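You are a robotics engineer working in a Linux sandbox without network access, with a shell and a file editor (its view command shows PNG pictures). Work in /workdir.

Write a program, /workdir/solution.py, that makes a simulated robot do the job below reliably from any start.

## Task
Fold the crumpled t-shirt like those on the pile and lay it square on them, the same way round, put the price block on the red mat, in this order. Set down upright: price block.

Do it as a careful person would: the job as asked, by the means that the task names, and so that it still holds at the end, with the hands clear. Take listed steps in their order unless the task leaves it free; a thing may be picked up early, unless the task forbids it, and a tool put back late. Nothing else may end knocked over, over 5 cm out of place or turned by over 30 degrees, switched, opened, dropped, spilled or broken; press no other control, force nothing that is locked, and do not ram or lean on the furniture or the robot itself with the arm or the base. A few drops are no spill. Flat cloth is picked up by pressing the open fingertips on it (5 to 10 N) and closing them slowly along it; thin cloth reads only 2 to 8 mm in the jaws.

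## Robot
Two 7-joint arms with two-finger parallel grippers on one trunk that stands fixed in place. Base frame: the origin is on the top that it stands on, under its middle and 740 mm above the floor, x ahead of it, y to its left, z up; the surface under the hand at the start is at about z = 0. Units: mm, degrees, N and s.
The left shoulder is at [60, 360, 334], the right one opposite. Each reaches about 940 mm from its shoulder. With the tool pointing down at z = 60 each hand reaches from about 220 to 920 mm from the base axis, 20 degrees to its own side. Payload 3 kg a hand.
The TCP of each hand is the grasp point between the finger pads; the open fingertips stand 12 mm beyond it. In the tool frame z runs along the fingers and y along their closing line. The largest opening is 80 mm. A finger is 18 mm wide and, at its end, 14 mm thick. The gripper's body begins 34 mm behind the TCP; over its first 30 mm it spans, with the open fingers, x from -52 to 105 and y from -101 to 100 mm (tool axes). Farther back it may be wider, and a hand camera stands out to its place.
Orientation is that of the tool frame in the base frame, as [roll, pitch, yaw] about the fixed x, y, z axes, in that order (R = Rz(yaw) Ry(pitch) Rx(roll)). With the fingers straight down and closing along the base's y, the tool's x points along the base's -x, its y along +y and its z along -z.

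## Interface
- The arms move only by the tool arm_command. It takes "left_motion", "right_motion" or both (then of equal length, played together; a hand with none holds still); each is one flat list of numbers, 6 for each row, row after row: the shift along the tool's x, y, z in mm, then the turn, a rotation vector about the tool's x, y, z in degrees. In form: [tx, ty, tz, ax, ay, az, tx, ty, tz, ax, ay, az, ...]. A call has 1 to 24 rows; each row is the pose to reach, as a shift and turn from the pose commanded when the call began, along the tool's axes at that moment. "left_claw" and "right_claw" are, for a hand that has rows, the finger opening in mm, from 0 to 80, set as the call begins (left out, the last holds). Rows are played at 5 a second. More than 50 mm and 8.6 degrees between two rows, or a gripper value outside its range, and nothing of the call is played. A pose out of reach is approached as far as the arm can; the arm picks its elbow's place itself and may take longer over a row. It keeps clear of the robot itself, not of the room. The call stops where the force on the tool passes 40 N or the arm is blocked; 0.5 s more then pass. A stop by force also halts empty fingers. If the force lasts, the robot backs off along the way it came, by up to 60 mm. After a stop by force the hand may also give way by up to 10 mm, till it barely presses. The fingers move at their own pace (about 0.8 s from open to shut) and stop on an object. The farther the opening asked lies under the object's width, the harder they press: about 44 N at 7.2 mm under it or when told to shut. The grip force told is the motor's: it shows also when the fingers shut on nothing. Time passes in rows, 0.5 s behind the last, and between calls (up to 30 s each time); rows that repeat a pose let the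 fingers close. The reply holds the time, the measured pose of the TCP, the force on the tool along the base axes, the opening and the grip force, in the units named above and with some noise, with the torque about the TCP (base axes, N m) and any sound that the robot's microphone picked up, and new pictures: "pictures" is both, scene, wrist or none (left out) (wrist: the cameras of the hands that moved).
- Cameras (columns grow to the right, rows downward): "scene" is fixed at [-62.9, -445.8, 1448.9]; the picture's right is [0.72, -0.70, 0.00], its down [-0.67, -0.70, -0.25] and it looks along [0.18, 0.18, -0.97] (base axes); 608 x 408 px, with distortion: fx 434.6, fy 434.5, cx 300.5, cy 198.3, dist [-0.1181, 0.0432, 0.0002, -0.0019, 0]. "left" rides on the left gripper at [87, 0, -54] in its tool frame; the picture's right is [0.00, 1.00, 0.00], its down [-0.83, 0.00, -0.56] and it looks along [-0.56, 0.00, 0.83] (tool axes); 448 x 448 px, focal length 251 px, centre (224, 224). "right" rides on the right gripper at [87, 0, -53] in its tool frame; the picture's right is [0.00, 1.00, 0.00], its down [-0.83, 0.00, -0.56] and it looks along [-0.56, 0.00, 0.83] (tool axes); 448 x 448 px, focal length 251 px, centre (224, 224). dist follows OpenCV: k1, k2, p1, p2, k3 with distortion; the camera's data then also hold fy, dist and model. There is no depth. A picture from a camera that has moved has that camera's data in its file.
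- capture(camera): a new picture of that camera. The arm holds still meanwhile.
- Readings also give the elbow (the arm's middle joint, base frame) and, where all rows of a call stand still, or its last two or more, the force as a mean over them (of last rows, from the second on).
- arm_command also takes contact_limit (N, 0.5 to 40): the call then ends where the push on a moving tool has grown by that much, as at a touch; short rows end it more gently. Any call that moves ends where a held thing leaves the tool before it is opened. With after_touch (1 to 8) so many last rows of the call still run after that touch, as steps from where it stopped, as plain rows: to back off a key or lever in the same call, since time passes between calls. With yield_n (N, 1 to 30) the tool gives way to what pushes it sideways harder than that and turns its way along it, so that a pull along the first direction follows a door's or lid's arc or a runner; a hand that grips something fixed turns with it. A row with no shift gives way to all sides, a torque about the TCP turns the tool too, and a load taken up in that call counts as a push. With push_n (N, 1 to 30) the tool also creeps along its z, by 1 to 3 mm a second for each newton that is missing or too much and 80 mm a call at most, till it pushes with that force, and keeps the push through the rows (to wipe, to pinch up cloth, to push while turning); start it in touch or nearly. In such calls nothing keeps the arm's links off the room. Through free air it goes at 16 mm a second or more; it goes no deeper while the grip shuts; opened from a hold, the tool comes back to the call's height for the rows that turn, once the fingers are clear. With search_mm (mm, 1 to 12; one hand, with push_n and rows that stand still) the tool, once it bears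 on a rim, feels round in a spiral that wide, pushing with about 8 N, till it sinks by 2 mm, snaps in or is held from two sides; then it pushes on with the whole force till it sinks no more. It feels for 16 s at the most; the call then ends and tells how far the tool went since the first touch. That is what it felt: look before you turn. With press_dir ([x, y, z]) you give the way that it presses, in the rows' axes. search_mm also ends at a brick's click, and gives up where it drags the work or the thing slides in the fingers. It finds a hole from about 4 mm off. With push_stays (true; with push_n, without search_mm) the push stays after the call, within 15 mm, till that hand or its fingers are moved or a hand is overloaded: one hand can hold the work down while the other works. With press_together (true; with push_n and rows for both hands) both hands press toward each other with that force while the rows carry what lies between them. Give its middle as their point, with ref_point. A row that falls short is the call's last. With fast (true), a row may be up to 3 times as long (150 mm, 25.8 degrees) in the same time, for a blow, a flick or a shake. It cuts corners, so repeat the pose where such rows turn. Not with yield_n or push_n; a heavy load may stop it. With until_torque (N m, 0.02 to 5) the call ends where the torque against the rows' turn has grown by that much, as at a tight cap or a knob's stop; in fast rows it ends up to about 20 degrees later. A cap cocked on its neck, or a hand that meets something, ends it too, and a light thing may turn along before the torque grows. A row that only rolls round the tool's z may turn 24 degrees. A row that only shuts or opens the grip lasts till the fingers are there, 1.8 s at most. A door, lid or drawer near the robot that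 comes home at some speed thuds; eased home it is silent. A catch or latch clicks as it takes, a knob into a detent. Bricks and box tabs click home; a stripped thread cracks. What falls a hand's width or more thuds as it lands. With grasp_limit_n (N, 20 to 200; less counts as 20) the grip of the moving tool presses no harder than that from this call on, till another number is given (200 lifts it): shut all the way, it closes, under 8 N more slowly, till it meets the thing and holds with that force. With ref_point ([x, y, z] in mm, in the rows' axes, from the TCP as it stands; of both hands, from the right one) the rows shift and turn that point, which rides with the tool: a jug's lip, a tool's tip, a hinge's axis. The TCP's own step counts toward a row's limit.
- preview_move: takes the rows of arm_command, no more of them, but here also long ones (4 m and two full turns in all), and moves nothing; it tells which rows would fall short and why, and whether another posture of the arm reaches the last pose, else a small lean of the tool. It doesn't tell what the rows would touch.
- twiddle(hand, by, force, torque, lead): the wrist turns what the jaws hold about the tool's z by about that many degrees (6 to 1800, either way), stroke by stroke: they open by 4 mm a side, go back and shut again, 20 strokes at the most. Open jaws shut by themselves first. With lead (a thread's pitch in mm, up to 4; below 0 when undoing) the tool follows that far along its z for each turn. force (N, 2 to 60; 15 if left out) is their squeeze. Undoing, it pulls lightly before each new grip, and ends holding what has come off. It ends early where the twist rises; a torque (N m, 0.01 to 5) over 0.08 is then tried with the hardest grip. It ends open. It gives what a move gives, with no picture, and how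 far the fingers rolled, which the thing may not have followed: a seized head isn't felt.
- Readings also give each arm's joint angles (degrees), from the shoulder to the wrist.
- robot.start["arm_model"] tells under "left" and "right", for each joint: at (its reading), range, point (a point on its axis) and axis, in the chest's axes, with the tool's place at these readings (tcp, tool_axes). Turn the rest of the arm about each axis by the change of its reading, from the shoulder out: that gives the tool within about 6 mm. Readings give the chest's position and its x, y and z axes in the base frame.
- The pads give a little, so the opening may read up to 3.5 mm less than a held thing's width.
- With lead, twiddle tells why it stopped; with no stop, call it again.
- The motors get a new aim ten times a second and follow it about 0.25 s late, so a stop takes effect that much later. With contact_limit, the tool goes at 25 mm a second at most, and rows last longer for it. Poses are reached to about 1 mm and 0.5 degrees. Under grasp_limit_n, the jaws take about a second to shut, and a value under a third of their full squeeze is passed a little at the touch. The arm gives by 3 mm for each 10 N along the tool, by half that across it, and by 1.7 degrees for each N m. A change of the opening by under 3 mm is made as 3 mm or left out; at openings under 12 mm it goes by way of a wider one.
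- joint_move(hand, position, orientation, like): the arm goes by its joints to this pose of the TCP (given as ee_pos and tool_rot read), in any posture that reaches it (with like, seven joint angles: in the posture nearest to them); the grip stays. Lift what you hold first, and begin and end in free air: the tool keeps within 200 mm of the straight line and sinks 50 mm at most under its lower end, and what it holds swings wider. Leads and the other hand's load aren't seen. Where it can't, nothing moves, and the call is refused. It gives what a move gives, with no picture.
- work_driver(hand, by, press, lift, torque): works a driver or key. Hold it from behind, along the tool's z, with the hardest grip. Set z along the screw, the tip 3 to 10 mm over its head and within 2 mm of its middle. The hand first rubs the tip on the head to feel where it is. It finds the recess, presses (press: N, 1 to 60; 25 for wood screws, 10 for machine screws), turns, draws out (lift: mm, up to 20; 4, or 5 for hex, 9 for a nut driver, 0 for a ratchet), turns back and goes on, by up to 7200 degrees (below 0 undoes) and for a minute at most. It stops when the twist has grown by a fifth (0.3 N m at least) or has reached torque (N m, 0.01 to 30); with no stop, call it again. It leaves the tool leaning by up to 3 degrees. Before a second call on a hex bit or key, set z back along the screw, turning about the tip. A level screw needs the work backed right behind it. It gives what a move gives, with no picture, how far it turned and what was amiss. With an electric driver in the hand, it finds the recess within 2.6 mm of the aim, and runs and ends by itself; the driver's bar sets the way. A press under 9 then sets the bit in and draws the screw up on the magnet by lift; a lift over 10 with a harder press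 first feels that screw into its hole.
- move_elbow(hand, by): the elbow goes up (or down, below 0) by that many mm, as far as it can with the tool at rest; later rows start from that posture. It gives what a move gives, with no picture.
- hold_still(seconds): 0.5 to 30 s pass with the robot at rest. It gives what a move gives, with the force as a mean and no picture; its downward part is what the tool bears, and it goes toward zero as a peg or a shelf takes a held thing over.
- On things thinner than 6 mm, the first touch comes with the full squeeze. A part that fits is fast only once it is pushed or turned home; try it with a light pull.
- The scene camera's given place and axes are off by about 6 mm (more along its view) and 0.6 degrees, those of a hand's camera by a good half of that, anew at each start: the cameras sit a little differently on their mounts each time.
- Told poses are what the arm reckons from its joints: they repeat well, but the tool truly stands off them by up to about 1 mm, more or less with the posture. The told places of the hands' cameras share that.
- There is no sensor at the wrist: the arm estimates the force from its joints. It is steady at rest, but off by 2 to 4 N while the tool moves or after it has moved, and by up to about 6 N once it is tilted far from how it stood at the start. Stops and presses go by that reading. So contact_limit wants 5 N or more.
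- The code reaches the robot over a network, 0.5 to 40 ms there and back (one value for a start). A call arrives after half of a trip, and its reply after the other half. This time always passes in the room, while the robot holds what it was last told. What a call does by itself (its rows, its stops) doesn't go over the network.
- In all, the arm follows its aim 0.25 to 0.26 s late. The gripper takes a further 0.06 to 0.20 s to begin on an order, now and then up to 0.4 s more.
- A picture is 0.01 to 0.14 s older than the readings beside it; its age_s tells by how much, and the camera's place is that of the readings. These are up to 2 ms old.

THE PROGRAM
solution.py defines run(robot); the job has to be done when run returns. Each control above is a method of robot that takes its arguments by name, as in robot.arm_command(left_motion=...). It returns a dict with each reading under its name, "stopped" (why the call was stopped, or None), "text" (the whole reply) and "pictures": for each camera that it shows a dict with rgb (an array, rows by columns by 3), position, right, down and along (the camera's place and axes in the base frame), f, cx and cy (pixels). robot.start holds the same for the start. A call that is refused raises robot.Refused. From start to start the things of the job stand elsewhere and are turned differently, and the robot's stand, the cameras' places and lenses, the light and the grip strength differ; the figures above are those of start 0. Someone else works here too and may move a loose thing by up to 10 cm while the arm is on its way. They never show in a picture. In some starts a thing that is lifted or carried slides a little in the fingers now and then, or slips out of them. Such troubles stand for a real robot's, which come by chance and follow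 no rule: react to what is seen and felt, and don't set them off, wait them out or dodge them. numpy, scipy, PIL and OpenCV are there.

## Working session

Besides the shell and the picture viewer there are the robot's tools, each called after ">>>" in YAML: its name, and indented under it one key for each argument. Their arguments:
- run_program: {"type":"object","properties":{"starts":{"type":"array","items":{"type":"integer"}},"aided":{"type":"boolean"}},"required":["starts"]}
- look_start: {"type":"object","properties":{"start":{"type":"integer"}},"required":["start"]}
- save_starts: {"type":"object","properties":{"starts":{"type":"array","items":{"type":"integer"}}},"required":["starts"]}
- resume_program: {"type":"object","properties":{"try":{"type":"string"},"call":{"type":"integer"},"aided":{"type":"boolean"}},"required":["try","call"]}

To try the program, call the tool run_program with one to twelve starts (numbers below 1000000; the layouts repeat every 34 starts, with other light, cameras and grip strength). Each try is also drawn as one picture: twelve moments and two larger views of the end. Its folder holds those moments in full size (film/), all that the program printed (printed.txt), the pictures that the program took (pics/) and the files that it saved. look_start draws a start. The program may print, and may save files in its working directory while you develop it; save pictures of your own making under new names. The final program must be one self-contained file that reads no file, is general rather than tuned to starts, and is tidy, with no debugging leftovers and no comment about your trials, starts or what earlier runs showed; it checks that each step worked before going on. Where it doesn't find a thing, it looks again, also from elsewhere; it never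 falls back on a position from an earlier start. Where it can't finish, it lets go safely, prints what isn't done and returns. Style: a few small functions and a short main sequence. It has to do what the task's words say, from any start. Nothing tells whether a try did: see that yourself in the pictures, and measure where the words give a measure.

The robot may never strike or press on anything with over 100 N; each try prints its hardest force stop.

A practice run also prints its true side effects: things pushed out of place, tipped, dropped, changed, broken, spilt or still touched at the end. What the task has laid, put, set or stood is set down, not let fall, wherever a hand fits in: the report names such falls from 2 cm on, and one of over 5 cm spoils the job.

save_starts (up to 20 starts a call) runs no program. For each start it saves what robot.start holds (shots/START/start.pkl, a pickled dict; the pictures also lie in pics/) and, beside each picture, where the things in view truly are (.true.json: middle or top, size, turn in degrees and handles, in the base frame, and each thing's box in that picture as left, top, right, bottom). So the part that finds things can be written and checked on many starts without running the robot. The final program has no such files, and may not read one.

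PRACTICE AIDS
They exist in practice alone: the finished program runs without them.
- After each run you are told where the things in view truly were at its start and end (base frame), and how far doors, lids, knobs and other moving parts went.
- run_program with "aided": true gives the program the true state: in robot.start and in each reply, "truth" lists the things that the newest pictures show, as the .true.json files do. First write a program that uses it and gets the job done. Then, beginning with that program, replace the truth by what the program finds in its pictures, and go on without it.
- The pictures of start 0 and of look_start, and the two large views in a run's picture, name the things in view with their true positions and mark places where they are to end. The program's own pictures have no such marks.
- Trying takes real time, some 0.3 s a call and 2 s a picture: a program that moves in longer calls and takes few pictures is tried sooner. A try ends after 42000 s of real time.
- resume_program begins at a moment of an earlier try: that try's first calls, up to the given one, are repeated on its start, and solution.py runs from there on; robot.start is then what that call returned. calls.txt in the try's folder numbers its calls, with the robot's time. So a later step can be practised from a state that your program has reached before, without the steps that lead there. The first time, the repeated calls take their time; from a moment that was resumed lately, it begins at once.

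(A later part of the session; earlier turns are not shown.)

```bash
cd /workdir; for s in 18 19 0 3 22 32 2 27 20 33 9 12; do echo "== $s"; grep -E "^(front|site|folded|lobes|hover|on mat|block way|FAILED|  find)" runs/028_start$s/log.txt | sed 's/np.float64//g' | cut -c1-210 | head -12; done; grep preview runs/028_start0/log.txt | head -3 | cut -c1-260
```

```text
== 18
front [((681.0), 0.11), ((459.0), 0.004), ((425.0), 0.003)]
folded [ 197. -586.] -31.2 224x184 top 34
site 681.0 [ 228. -105.] [595.   0.] 180.0 [[-8.0, -834.0]] {'left': [-4.1, -1.2, 6.5], 'right': [1.9, -0.3, 1.5]}
lobes [ 227. -106.] [([314.0, -178.0], 1292, 28.5), ([186.0, -2.0], 744, 15.0), ([187.0, -205.0], 664, 21.0), ([144.0, -156.0], 336, 52.5)]
FAILED move_block there is no free way for the arms
FAILED move_block there is no free way for the arms
FAILED move_block there is no free way for the arms
FAILED move_block there is no free way for the arms
== 19
front [((677.0), 0.088), ((699.0), 0.034), ((637.0), 0.005)]
folded [ 347. -562.] -19.2 225x184 top 34
site 677.0 [234. -65.] [595.   0.] 180.0 [[141.0, -638.0]] {'left': [-2.8, -0.2, -1.8], 'right': [-0.6, -3.7, -0.7]}
lobes [235. -67.] [([342.0, -103.0], 1132, 25.5), ([158.0, 14.0], 652, 15.0), ([234.0, -173.0], 652, 18.0)]
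FAILED move_block there is no free way for the arms
FAILED move_block there is no free way for the arms
FAILED move_block there is no free way for the arms
FAILED move_block there is no free way for the arms
== 0
front [((679.0), 0.092), ((701.0), 0.04), ((639.0), 0.004)]
folded [ 298. -498.] 2.9 224x184 top 36
site 679.0 [201. -64.] [595.   0.] 180.0 [[70.0, -720.0]] {'left': [0.2, -4.4, -3.0], 'right': [2.3, -0.3, 7.0]}
lobes [198. -66.] [([309.0, -68.0], 1656, 30.0), ([101.0, -9.0], 752, 15.0), ([226.0, -169.0], 636, 22.5)]
FAILED move_block there is no free way for the arms
FAILED move_block there is no free way for the arms
FAILED move_block there is no free way for the arms
FAILED move_block there is no free way for the arms
== 3
front [((679.0), 0.076), ((707.0), 0.04), ((341.0), 0.005)]
folded [ 314. -512.] -18.4 225x183 top 34
site 679.0 [ 166. -119.] [595.   0.] 180.0 [[134.0, -723.0]] {'left': [1.2, -1.8, 3.1], 'right': [0.8, 0.7, 4.1]}
lobes [ 164. -113.] [([259.0, -172.0], 1080, 31.5), ([109.0, -17.0], 700, 21.0), ([139.0, -216.0], 680, 27.0), ([72.0, -104.0], 312, 37.5), ([89.0, -174.0], 320, 58.5)]
FAILED move_block there is no free way for the arms
FAILED move_block there is no free way for the arms
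FAILED move_block there is no free way for the arms
FAILED move_block there is no free way for the arms
== 22
front [((679.0), 0.098), ((703.0), 0.038), ((639.0), 0.006)]
folded [ 275. -487.] -33.0 223x184 top 36
site 679.0 [ 249. -144.] [595.   0.] 180.0 [[16.0, -718.0]] {'left': [0.8, 1.7, -1.3], 'right': [3.6, 1.1, 4.1]}
lobes [ 244. -142.] [([355.0, -136.0], 1544, 22.5), ([145.0, -91.0], 668, 18.0), ([278.0, -242.0], 576, 27.0), ([161.0, -180.0], 316, 34.5)]
FAILED move_block there is no free way for the arms
FAILED move_block there is no free way for the arms
FAILED move_block there is no free way for the arms
FAILED move_block there is no free way for the arms
== 32
front [((471.0), 0.074), ((533.0), 0.006), ((361.0), 0.006)]
folded [186. 604.] -158.5 226x186 top 33
site 471.0 [263. 153.] [58.  0.] 0.0 [[401.0, 726.0]] {'left': [-3.4, 0.9, -2.4], 'right': [-0.7, -0.1, -5.3]}
lobes [266. 155.] [([155.0, 152.0], 1880, 23.25), ([362.0, 98.0], 612, 12.0), ([231.0, 253.0], 656, 18.0), ([299.0, 244.0], 364, 45.0)]
  find (110, 75, 3) [371. 577.] [('[375. 575.] 90.0', 108, 74)]
  find (60, 30, 34) [401. 726.] [('[400. 729.] 59.0', 61, 33)]
block way 23 (0, 12, 255, 0, 412, 25)
hover [ 1. -0.]
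  find (60, 30, 34) [375. 575.] [('[373. 576.] 163.6', 63, 32)]
on mat [1. 2.]
== 2
front [((471.0), 0.081), ((669.0), 0.006), ((535.0), 0.005)]
folded [ 60. 570.] 166.6 224x184 top 36
site 471.0 [146.  97.] [58.  0.] 0.0 [[383.0, 776.0]] {'left': [-0.6, -0.8, 3.6], 'right': [2.0, 0.7, 4.1]}
lobes [143.  98.] [([32.0, 81.0], 2072, 23.25), ([245.0, 54.0], 536, 10.5), ([98.0, 194.0], 648, 21.0)]
  find (110, 75, 3) [374. 586.] [('[374. 575.] 90.0', 108, 73)]
  find (60, 30, 34) [383. 776.] [('[380. 768.] 27.4', 60, 32)]
block way 5 (0, 0, 0, 0, 380, 77)
hover [ 2. -0.]
  find (60, 30, 34) [374. 575.] [('[372. 577.] 90.0', 61, 32)]
on mat [2. 2.]
== 27
front [((419.0), 0.054), ((649.0), 0.006), ((679.0), 0.005)]
folded [128. 639.] -168.7 225x185 top 34
site 419.0 [167.  57.] [58.  0.] 0.0 [[344.0, 818.0]] {'left': [0.9, 0.2, -4.7], 'right': [-2.9, 1.0, 0.9]}
lobes [170.  58.] [([72.0, 112.0], 1876, 24.0), ([187.0, 160.0], 784, 21.0), ([224.0, -38.0], 548, 13.5), ([261.0, 45.0], 368, 27.0), ([245.0, 117.0], 428, 54.0)]
  find (110, 75, 3) [324. 579.] [('[326. 573.] 90.0', 108, 73)]
  find (60, 30, 34) [344. 818.] [('[346. 816.] 53.1', 60, 31)]
block way 20 (0, 12, 285, 0, 382, 24)
hover [2. 0.]
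  find (60, 30, 34) [326. 573.] [('[326. 573.] 14.0', 62, 31)]
on mat [ 0. -1.]
== 20
front [((373.0), 0.08), ((407.0), 0.008), ((729.0), 0.005)]
folded [ 43. 561.] 172.3 225x185 top 34
site 373.0 [124. 102.] [58.  0.] 0.0 [[273.0, 655.0]] {'left': [0.4, -1.2, -2.4], 'right': [1.9, 2.8, -1.8]}
lobes [124. 106.] [([22.0, 150.0], 1892, 24.0), ([133.0, 210.0], 708, 21.0), ([185.0, 14.0], 548, 12.0), ([217.0, 101.0], 408, 30.0), ([195.0, 172.0], 356, 55.5)]
  find (110, 75, 3) [280. 530.] [('[274. 525.] 90.0', 109, 73)]
  find (60, 30, 34) [273. 655.] [('[271. 654.] 165.3', 62, 31)]
block way 18 (2, 22, 345, 0, 339, 24)
hover [-2. -1.]
  find (60, 30, 34) [274. 525.] [('[274. 526.] 74.7', 61, 32)]
on mat [1. 1.]
== 33
front [((519.0), 0.059), ((377.0), 0.011), ((411.0), 0.007)]
folded [206. 547.] -159.0 224x185 top 36
site 519.0 [303.  64.] [58.  0.] 0.0 [[329.0, 748.0]] {'left': [0.4, -4.9, -2.4], 'right': [1.7, 4.3, -2.4]}
lobes [305.  63.] [([209.0, 123.0], 1508, 19.5), ([353.0, -37.0], 544, 15.0), ([330.0, 164.0], 728, 24.0), ([397.0, 45.0], 352, 28.5), ([386.0, 117.0], 448, 54.0)]
  find (110, 75, 3) [420. 530.] [('[426. 523.] 90.0', 108, 74)]
  find (60, 30, 34) [329. 748.] [('[332. 746.] 29.4', 61, 32)]
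block way 17 (0, 12, 300, 0, 445, 22)
hover [0. 0.]
  find (60, 30, 34) [426. 523.] [('[427. 523.] 29.7', 61, 32)]
on mat [-1. -1.]
== 9
front [((517.0), 0.019), ((465.0), 0.008), ((339.0), 0.008)]
folded [227.  90.] 157.5 225x185 top 33
site 517.0 [ 289. -387.] [ 205. -290.] 30.0 [[450.0, 297.0]] {'left': [-3.7, 2.4, 2.0], 'right': [-4.2, -1.6, -0.1]}
lobes [ 290. -386.] [([195.0, -327.0], 1856, 21.0), ([315.0, -285.0], 724, 21.0), ([339.0, -485.0], 564, 12.0), ([381.0, -403.0], 380, 28.5), ([369.0, -331.0], 428, 51.0)]
  find (110, 75, 3) [420. 134.] [('[423. 124.] 90.0', 108, 74)]
  find (60, 30, 34) [450. 297.] [('[451. 295.] 5.7', 61, 31)]
block way 17 (0, 12, 285, 0, 439, 25)
hover [2. 0.]
FAILED move_block the block is not in the jaws
  find (110, 75, 3) [420. 134.] [('[423. 124.] 90.0', 108, 73)]
  find (60, 30, 34) [450. 297.] [('[469. 381.] 8.7', 63, 31)]
  find (60, 30, 34) [469. 381.] [('[471. 382.] 8.1', 61, 32)]
== 12
front [((521.0), 0.051), ((385.0), 0.021), ((347.0), 0.015)]
folded [277. 149.] 172.2 227x186 top 30
site 521.0 [ 319. -204.] [ 205. -290.] 30.0 [[436.0, 355.0]] {'left': [-1.6, -0.5, -6.6], 'right': [0.4, -1.1, -1.3]}
lobes [ 318. -205.] [([229.0, -135.0], 1172, 19.5), ([355.0, -308.0], 612, 18.0), ([354.0, -108.0], 656, 27.0), ([407.0, -229.0], 424, 34.5), ([406.0, -160.0], 436, 58.5)]
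  find (110, 75, 3) [429. 231.] [('[427. 224.] 90.0', 108, 74)]
  find (60, 30, 34) [436. 355.] [('[437. 357.] 119.7', 62, 31)]
block way 38 (3, 22, 270, 0, 449, 21)
hover [ 0. -1.]
  find (60, 30, 34) [427. 224.] [('[427. 224.] 90.0', 60, 32)]
on mat [0. 0.]
33 preview right hand would fall short: row 4 (row 4: joint 2, 7 at its end (1 is at the shoulder); short by 52.0 mm and 97.0 degrees; another posture of the arm reaches the last pose)
34 preview right hand would fall short: row 2, 3, 4, 5, 6 (row 2: joint 2, 7 at its end (1 is at the shoulder); short by 4.0 mm and 7.0 degrees; another posture of the arm reaches the last pose)
49 preview right hand would fall short: row 4 (row 4: joint 2, 7 at its end (1 is at the shoulder); short by 42.0 mm and 104.0 degrees; another posture of the arm reaches the last pose)
```

```bash
cd /workdir && ls && wc -l dev/*.py && cat dev/mk.sh && cat dev/a_geo.py
```

```text
__pycache__
dev
dev_023
pics
runs
shots
solution.py
start0
tmp
  284 dev/a_geo.py
  130 dev/b_see.py
  477 dev/c_steps.py
   38 dev/h_log.py
   38 dev/kin.py
   20 dev/main.py
    1 dev/model.py
   39 dev/r0.py
   17 dev/r1.py
   28 dev/r2.py
   19 dev/r3.py
   11 dev/r4.py
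    6 dev/r5.py
 1108 total
#!/bin/sh
# mk.sh runfile : builds solution.py for practice
cd /workdir; cat dev/a_geo.py dev/b_see.py dev/c_steps.py dev/h_log.py "$@" > solution.py; python3 -m py_compile solution.py
"""Fold the crumpled t-shirt, lay it on the pile, and put the price block on the red mat.

A hand's pose is (x, y, z, yaw, lean x, lean y): yaw is the heading that its camera looks toward,
the jaws close across it, and the fingers lean from straight down by so many degrees toward x and y.
"""
from contextlib import suppress
from itertools import permutations, product

import cv2
import numpy as np
from numpy.linalg import norm
from scipy import ndimage
from scipy.spatial.transform import Rotation

HANDS = ('left', 'right')
SIDE = {'left': 1, 'right': -1}
SHOULDER = {hand: np.array([60.0, 360.0 * SIDE[hand]]) for hand in HANDS}
POLE = np.zeros(2)      # the camera pole on the robot's trunk
TIP = 12                # mm from the TCP to the fingertips
LEVER = 3.7             # mm that the wrist moves aside for each degree of lean
POSTURE = [-46, -38, 0, 135, 0, 70, -135]   # joint angles of an arm at rest
PADS = np.array([0, 31.5, 104.9])           # the finger pads' place before a rightly mounted hand camera
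FINGER_ROW = 284        # the hand's own fingers fill a wrist picture from this row on
# The feet of the arms and of the pole, as circles.
FEET = [((60, 360), 85), ((60, -360), 85), ((-30, 360), 90), ((-30, -360), 90), ((0, 0), 50)]
# Colours, as lowest hue, highest hue and least saturation.
YELLOW, PRINT, WOOD, RED = (36, 65, 0.42), (150, 215, 0.2), (14, 35, 0.22), (345, 372, 0.4)
BLOCK, MAT = (60, 30, 34), (110, 75, 3)     # length, width and height


class Failed(Exception):
    """A step did not work."""


# ---------------------------------------------------------------- geometry

def way(angle):
    return np.array([np.cos(np.radians(angle)), np.sin(np.radians(angle))])


def heading(vector):
    return np.degrees(np.arctan2(vector[1], vector[0]))


def wrap(angle):
    return (angle + 180) % 360 - 180


class Frame:
    """Axes on the table: s runs toward the heading `angle`, t to the left of it."""

    def __init__(self, origin, angle):
        self.origin, self.angle = np.array(origin, float), angle
        self.axes = np.array([way(angle), way(angle + 90)])

    def at(self, s, t=0.0):
        return self.origin + np.array([s, t]) @ self.axes

    def of(self, points):
        return (points - self.origin) @ self.axes.T


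def rotation(pose):
    upright = Rotation.from_euler('xyz', [180, 0, 180 + pose[3]], degrees=True)
    return Rotation.from_rotvec([pose[5], -pose[4], 0], degrees=True) * upright


def raised(pose, by):
    return pose + [0, 0, by, 0, 0, 0]


def twist(hand, pose):
    """How far the wrist is turned from the middle of its range."""
    return pose[3] - heading(pose[:2] - SHOULDER[hand]) + 45 * SIDE[hand]


def wrist_turn(hand, xy, yaw):
    """The yaw equal to `yaw` that lies nearest the middle of the wrist's range at xy."""
    return yaw - 360 * round(twist(hand, np.r_[xy, 0, yaw]) / 360)


def ring(point, centre, least, most=np.inf):
    """The nearest place to `point` that is between least and most from `centre`."""
    distance = norm(point - centre) + 1e-9
    return centre + (point - centre) * np.clip(distance, least, most) / distance


def leaned(poses, level=False):
    """Lean the hands so that their wrists are in reach and clear of the pole and of each other.

    With `level` no lean along a closing line is added, so that both fingertips still reach the table.
    """
    wrists = {hand: pose[:2] - LEVER * pose[4:] for hand, pose in poses.items()}
    for _ in range(40):
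        for hand, pose in poses.items():
            wrist = wrists[hand]
            for other in set(poses) - {hand}:
                wrist = (wrist + ring(wrist, wrists[other], 190)) / 2
            wrist = ring(wrist, POLE, 175)
            near = np.interp(pose[2], [15, 100, 200, 300, 400], [315, 335, 320, 265, 170])
            wrist = ring(wrist, SHOULDER[hand], near, np.interp(pose[2], [200, 450, 550], [775, 710, 660]))
            if level:
                closing = way(pose[3] + 90)
                aside, asked = (wrist - pose[:2]) @ closing, -LEVER * pose[4:] @ closing
                wrist = wrist + closing * (np.clip(aside, min(asked, 0), max(asked, 0)) - aside)
            wrists[hand] = ring(wrist, pose[:2], 0, 40 * LEVER)
    return {hand: np.r_[pose[:4], (pose[:2] - wrists[hand]) / LEVER] for hand, pose in poses.items()}


def divided(stations, step):
    """Rows through the stations (each a pose for every hand), at most `step` mm and 8 degrees apart."""
    rows = []
    for a, b in zip(stations, stations[1:]):
        count = max(max(norm(b[h][:3] - a[h][:3]) / step, norm(b[h][3:] - a[h][3:]) / 7.5, 1) for h in b)
        count = int(np.ceil(count))
        rows += [{h: a[h] + (b[h] - a[h]) * i / count for h in b} for i in range(1, count + 1)]
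    return rows


def swing(start, goal):
    """Stations from start to goal through free air, round the shoulders, rising early and sinking late."""
    stations = []
    for part in (0.25, 0.5, 0.75):
        poses = {}
        for hand, b in goal.items():
            a = start[hand]
            out = [pose[:2] - SHOULDER[hand] for pose in (a, b)]
            pose = a + (b - a) * part
            radius, angle = ((1 - part) * f(out[0]) + part * f(out[1]) for f in (norm, heading))
            pose[:2] = SHOULDER[hand] + radius * way(angle)
            pose[0] = min(pose[0], max(a[0], b[0], 420))
            pose[2] += abs(b[2] - a[2]) * part * (1 - part)
            poses[hand] = pose
        stations.append(leaned(poses))
    return stations + [goal]


def rest(hand):
    return np.array([330, 640 * SIDE[hand], 480, -90 * SIDE[hand], 0, 15 * SIDE[hand]], float)


def over(station, by=100):
    """The station raised, and drawn away from the pole."""
    return leaned({hand: np.r_[ring(pose[:2], POLE, 230), raised(pose, by)[2:]] for hand, pose in station.items()})


# ---------------------------------------------------------------- the arms

class Arms:
    def __init__(self, robot):
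        self.robot, self.reading = robot, robot.start
        self.mounts = {hand: mount_error(robot.start['pictures'][hand]) for hand in HANDS}

    def shots(self, hands=HANDS):
        """A picture from each of the hands, with its camera's place put right."""
        pictures = [self.robot.capture(camera=hand)['pictures'][hand] for hand in hands]
        return [{**p, 'position': p['position'] + self.mounts[hand] @ np.array([p['right'], p['down'], p['along']])}
                for hand, p in zip(hands, pictures)]

    def pose(self, hand):
        turn = Rotation.from_euler('xyz', self.reading[hand + '_tool_rot'], degrees=True)
        fingers = turn.apply([0, 0, 1])
        lean = way(heading(fingers)) * np.degrees(np.arccos(np.clip(-fingers[2], -1, 1)))
        upright = Rotation.from_rotvec([-lean[1], lean[0], 0], degrees=True) * turn
        place = np.array(self.reading[hand + '_ee_pos'], float)
        return np.r_[place, wrist_turn(hand, place[:2], heading(upright.apply([-1, 0, 0]))), lean]

    def poses(self, hands=HANDS):
        return {hand: self.pose(hand) for hand in hands}

    def opening(self, hand):
        return self.reading[hand + '_opening']

    def motions(self, rows):
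        """The rows as arm_command takes them: shifts and turns along the tools' present axes."""
        result = {}
        for hand, now in self.poses(rows[0]).items():
            back = rotation(now).inv()
            result[hand + '_motion'] = [float(value) for row in rows for value in (
                *back.apply(row[hand][:3] - now[:3]), *(back * rotation(row[hand])).as_rotvec(degrees=True))]
        return result

    def can(self, stations):
        some = [stations[i] for i in np.unique(np.linspace(0, len(stations) - 1, 24).round().astype(int))]
        return 'short' not in self.robot.preview_move(**self.motions(some))['text']

    def play(self, rows, claw=None, **options):
        """Play the rows; tell whether the hands got to the last one."""
        claws = {} if claw is None else {
            hand + '_claw': float(min(width, 80)) for hand, width in zip(rows[0], np.broadcast_to(claw, len(rows[0])))}
        for first in range(0, len(rows), 24):
            part = rows[first:first + 24]
            self.reading = self.robot.arm_command(**self.motions(part), **claws, **options)
            if self.reading['stopped'] or any(norm(self.pose(h)[:3] - p[:3]) > 12 for h, p in part[-1].items()):
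                return False
        return True

    def move(self, stations, step=45, **options):
        if not self.play(divided([self.poses(stations[0])] + stations, step), **options):
            raise Failed('an arm did not get there: %s' % (self.reading['stopped'] or 'out of reach'))

    def route(self, goal, then=()):
        """Stations to the goal from which the stations `then` can be followed, or None. An idle hand goes to rest."""
        idle = {hand: rest(hand) for hand in HANDS}
        goal, now = {**idle, **goal}, self.poses()
        wide = {h: np.r_[SHOULDER[h] + 370 * way(12 * SIDE[h]), 420, pose[3], 0, 0] for h, pose in goal.items()}
        for hand, pose in wide.items():
            pose[3] += np.clip(0, *(np.array([-150, 150]) - twist(hand, pose)))
        for stations in (swing(now, goal), swing(now, wide)[1::2] + swing(wide, goal)):
            if self.can(stations + [{**idle, **station} for station in then]):
                return stations

    def travel(self, goal, **options):
        for _ in range(3):
            stations = self.route(goal)
            if stations and self.play(divided([self.poses()] + stations, 45), **options):
                return
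            self.untangle()
        raise Failed('there is no free way for the arms')

    def lift_elbows(self, hands=HANDS):
        for hand in hands:
            with suppress(self.robot.Refused):
                self.reading = self.robot.move_elbow(hand=hand, by=300)

    def untangle(self):
        """Take the arms to rest one by one and bring them into their usual posture."""
        for hand in HANDS * 2:
            self.lift_elbows([hand])
            now = self.poses([hand])
            for stations in (swing(now, {hand: rest(hand)}), [over(now)]):
                if self.can(stations):
                    self.play(divided([now] + stations, 45))
                    break
        for hand, pose in self.poses().items():
            if pose[2] > 250 and pose[0] < 420:
                with suppress(self.robot.Refused):
                    self.reading = self.robot.joint_move(
                        hand=hand, position=rest(hand)[:3].tolist(), like=POSTURE,
                        orientation=rotation(rest(hand)).as_euler('xyz', degrees=True).tolist())

    def jaws(self, hands, width, **options):
        self.play([self.poses(hands)], claw=width, **options)

    def let_go(self):
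        """Lower what a hand still holds until it touches, open the jaws and lift the hands."""
        holding = [hand for hand in HANDS if self.opening(hand) > 1.2 and self.reading[hand + '_gripper_force'] > 10]
        for z, options in ((140, {}), (20, {'contact_limit': 8})) if holding else ():
            now = self.poses(holding)
            low = leaned({hand: np.r_[pose[:2], min(pose[2], z), pose[3:]] for hand, pose in now.items()})
            self.play(divided([now, low], 30), **options)
        self.jaws(HANDS, 80)
        now = {hand: pose for hand, pose in self.poses().items() if pose[2] < 200}
        if now:
            self.play(divided([now, over(now)], 35))

    def plan(self, tracks, hands=HANDS):
        """Share out tracks among the hands and return the stations of the best way that the arms can follow.

        A track is a list of (x, y, z, closing direction, lean toward it); the hand pinches at its first point.
        """
        options = []
        for chosen in permutations(hands, len(tracks)):
            for flips in product((90, -90), repeat=len(tracks)):
                yaws = [wrist_turn(h, np.array(t[0][:2]), t[0][3] + f) - t[0][3] for h, t, f in zip(chosen, tracks, flips)]
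                stations = [leaned({h: np.r_[p[:3], p[3] + yaw, p[4] * way(p[3])] for h, p, yaw in zip(chosen, points, yaws)},
                                   level=not i) for i, points in enumerate(zip(*tracks))]
                options.append((self.effort(stations), stations))
        for _ in range(2):
            for effort, stations in sorted(options, key=lambda option: option[0]):
                if effort < 1000 and self.route(over(stations[0]), stations + [over(stations[-1])]):
                    return stations
            self.untangle()
        raise Failed('the arms cannot reach there')

    def effort(self, stations):
        """How awkward a way is; 1000 or more where a wrist runs out of turn or a hand's body would touch the table."""
        total = 0
        for hand, first in stations[0].items():
            way_of = np.array([station[hand] for station in stations])
            total += 1000 * (max(abs(twist(hand, p)) for p in way_of) > 158 or first[4:] @ way(first[3]) > 16)
            total += norm(first[4:]) + norm(way_of[:, 4:], axis=1).max() + 0.05 * abs(first[3] - self.pose(hand)[3])
            total += 0.04 * norm(first[:2] - SHOULDER[hand])
        return total
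```

```bash
cd /workdir && cat dev/b_see.py
```

```text
# ---------------------------------------------------------------- seeing

def balanced(picture):
    """The picture's colours as floats, with the grey of the table made neutral."""
    rgb = picture['rgb'].astype(np.float32) + 1
    grey = rgb[:FINGER_ROW][(rgb.min(2) > 0.75 * rgb.max(2))[:FINGER_ROW]]
    white = np.median(grey, axis=0) if len(grey) > 2000 else np.ones(3, np.float32)
    return rgb * (white.mean() / white / 256)


def project(picture, points):
    offset = points - np.array(picture['position'])
    depth = np.maximum(offset @ np.array(picture['along']), 1e-3)
    return [(picture['f'] * (offset @ np.array(picture[axis])) / depth + picture[centre]).astype(np.float32)
            for axis, centre in (('right', 'cx'), ('down', 'cy'))]


def mount_error(picture):
    """How far a hand's camera sits from its told place, along its own axes, going by the pads of the open jaws."""
    light = np.log(5 + cv2.GaussianBlur(picture['rgb'].astype(np.float32).mean(axis=2), None, 0.8))
    pads = []
    for half in (light, light[:, ::-1]):
        tip, face = np.clip(-np.gradient(half, axis=0), -0.2, 0.2), np.clip(np.gradient(half, axis=1), -0.2, 0.2)
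        fit = sum(tip[282:322, 105 - k:150 - k] + face[283 + k:323 + k, 105:150] for k in range(10, 27))
        pads.append(np.add(np.unravel_index(cv2.GaussianBlur(fit, None, 1).argmax(), fit.shape), (282, 105)) - 223.5)
    (row_a, column_a), (row_b, column_b) = pads
    seen = np.array([column_a - column_b, row_a + row_b, 2 * picture['f']]) * 40 / -(column_a + column_b)
    return (PADS - seen) * (norm(PADS - seen) < 12)


class Plan:
    """Wrist pictures laid flat on a grid round `centre`, each cell from the camera that sees it most steeply."""

    def __init__(self, pictures, centre, half, cell=2.0, z=3.0):
        self.cell, self.pictures = cell, pictures
        axes = [np.arange(-extent, extent, cell) for extent in np.broadcast_to(half, 2)]
        self.xy = np.stack(np.meshgrid(*axes, indexing='ij'), axis=-1) + centre
        self.rgb, least = np.zeros(self.xy.shape[:2] + (3,), np.float32), np.full(self.xy.shape[:2], np.inf)
        for picture in pictures:
            rgb, seen = self.laid(picture, balanced(picture), z)
            slant = norm(self.xy - picture['position'][:2], axis=2) / picture['position'][2]
            better = seen & (slant < least)
            self.rgb[better], least[better] = rgb[better], slant[better]
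        self.seen = np.isfinite(least)
        self.hue, self.saturation, self.value = cv2.split(cv2.cvtColor(self.rgb, cv2.COLOR_RGB2HSV))

    def laid(self, picture, image, z):
        u, v = project(picture, np.dstack([self.xy, np.broadcast_to(z, self.xy.shape[:2])]))
        return cv2.remap(image, u, v, cv2.INTER_LINEAR), (u > 0) & (u < image.shape[1] - 1) & (v > 0) & (v < FINGER_ROW)

    def colour(self, low, high, saturation):
        return ((self.hue - low) % 360 < high - low) & (self.saturation > saturation) & (self.value > 0.05)

    def printed(self):
        return self.colour(*PRINT)

    def cloth(self):
        yellow = self.colour(*YELLOW)
        near = ndimage.distance_transform_edt(~yellow) * self.cell < 25
        return ndimage.binary_fill_holes(ndimage.binary_closing(yellow | (self.printed() & near)))

    def blobs(self, mask, least):
        """The mask's connected parts of at least `least` square mm, largest first."""
        labels, count = ndimage.label(ndimage.binary_opening(mask))
        parts = sorted((labels == k for k in range(1, count + 1)), key=np.sum, reverse=True)
        return [part for part in parts if part.sum() * self.cell ** 2 >= least]

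    def nearest(self, mask, place, least):
        """The part of the mask, of at least `least` square mm, whose middle is nearest to `place`."""
        parts = self.blobs(mask, least)
        if not parts:
            raise Failed('it is not where it was seen before')
        return min(parts, key=lambda part: norm(self.xy[part].mean(axis=0) - place))

    def heights(self, top=90):
        """The height of every cell, from the parallax between the first two pictures."""
        greys = [np.log(balanced(picture)[:, :, :2].mean(axis=2)) for picture in self.pictures[:2]]
        fine = [np.tanh(12 * (cv2.GaussianBlur(g, None, 0.7) - cv2.GaussianBlur(g, None, 3))) for g in greys]
        levels, window, scores = np.arange(-6.0, top, 1.5), 5 / self.cell, []
        for z in levels:
            a, b = (self.laid(picture, image, z)[0] for picture, image in zip(self.pictures, fine))
            ab, aa, bb = (cv2.GaussianBlur(term, None, window) for term in (a * b, a * a, b * b))
            scores.append(ab / np.sqrt(aa * bb + 1e-6))
        return ndimage.median_filter(levels[np.argmax(scores, axis=0)], 3)

    def lobes(self, mask):
        """The parts that stick out of the mask's rounded bulk."""
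        core = ndimage.distance_transform_edt(mask) * self.cell >= 50
        beyond = ndimage.distance_transform_edt(~core) * self.cell - 50
        return [(part, self.xy[part & (beyond > beyond[part].max() / 2)].mean(axis=0))
                for part in self.blobs(mask & (beyond > 4), 300)]


def front_edge(pictures):
    """How far ahead the table ends: where the colour changes most along a line across it."""
    plan = Plan(pictures, (530, 0), (210, 200), z=0)
    steps = norm(np.median(np.diff(np.log(cv2.GaussianBlur(plan.rgb, None, 1) + 0.02), axis=0), axis=1), axis=1)
    log('front', [(plan.xy[i, 0, 0] + 1, round(float(steps[i]), 3)) for i in np.argsort(-steps) if steps[i] == steps[max(0, i - 6):i + 7].max()][:3])
    return plan.xy[steps.argmax(), 0, 0] + 1


def box(points):
    """The smallest rectangle round the points: a frame at its middle along its longer side, its length and width."""
    centre, size, angle = cv2.minAreaRect(points.astype(np.float32))
    return Frame(centre, angle + 90 * (size[1] > size[0])), max(size), min(size)


def hem_frame(points, angle, depth, cell=2.0):
    """A frame in the middle of the cloth's square end, facing about `angle`; its width, and how square it is."""
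    best = None
    for turn in np.arange(-40, 40.5, 0.5):
        frame = Frame((0, 0), angle + turn)
        st = frame.of(points)
        start = np.partition(st[:, 0], 20)[20]
        across = st[st[:, 0] < start + depth, 1]
        low, high = np.percentile(across, [0.3, 99.7])
        fill = len(across) * cell ** 2 / (depth * (high - low + 2 * cell))
        if best is None or fill > best[2]:
            best = Frame(frame.at(start, (low + high) / 2), frame.angle), high - low + 2 * cell, fill
    return best


def edge(st, along, at, sign, band=10):
    """How far the points st reach toward `sign` across the axis `along`, at the place `at` on that axis."""
    near = st[abs(st[:, along] - at) < band, 1 - along]
    if not len(near):
        raise Failed('the shirt does not lie as expected')
    return sign * (np.percentile(sign * near, 99.5) + 1)
```

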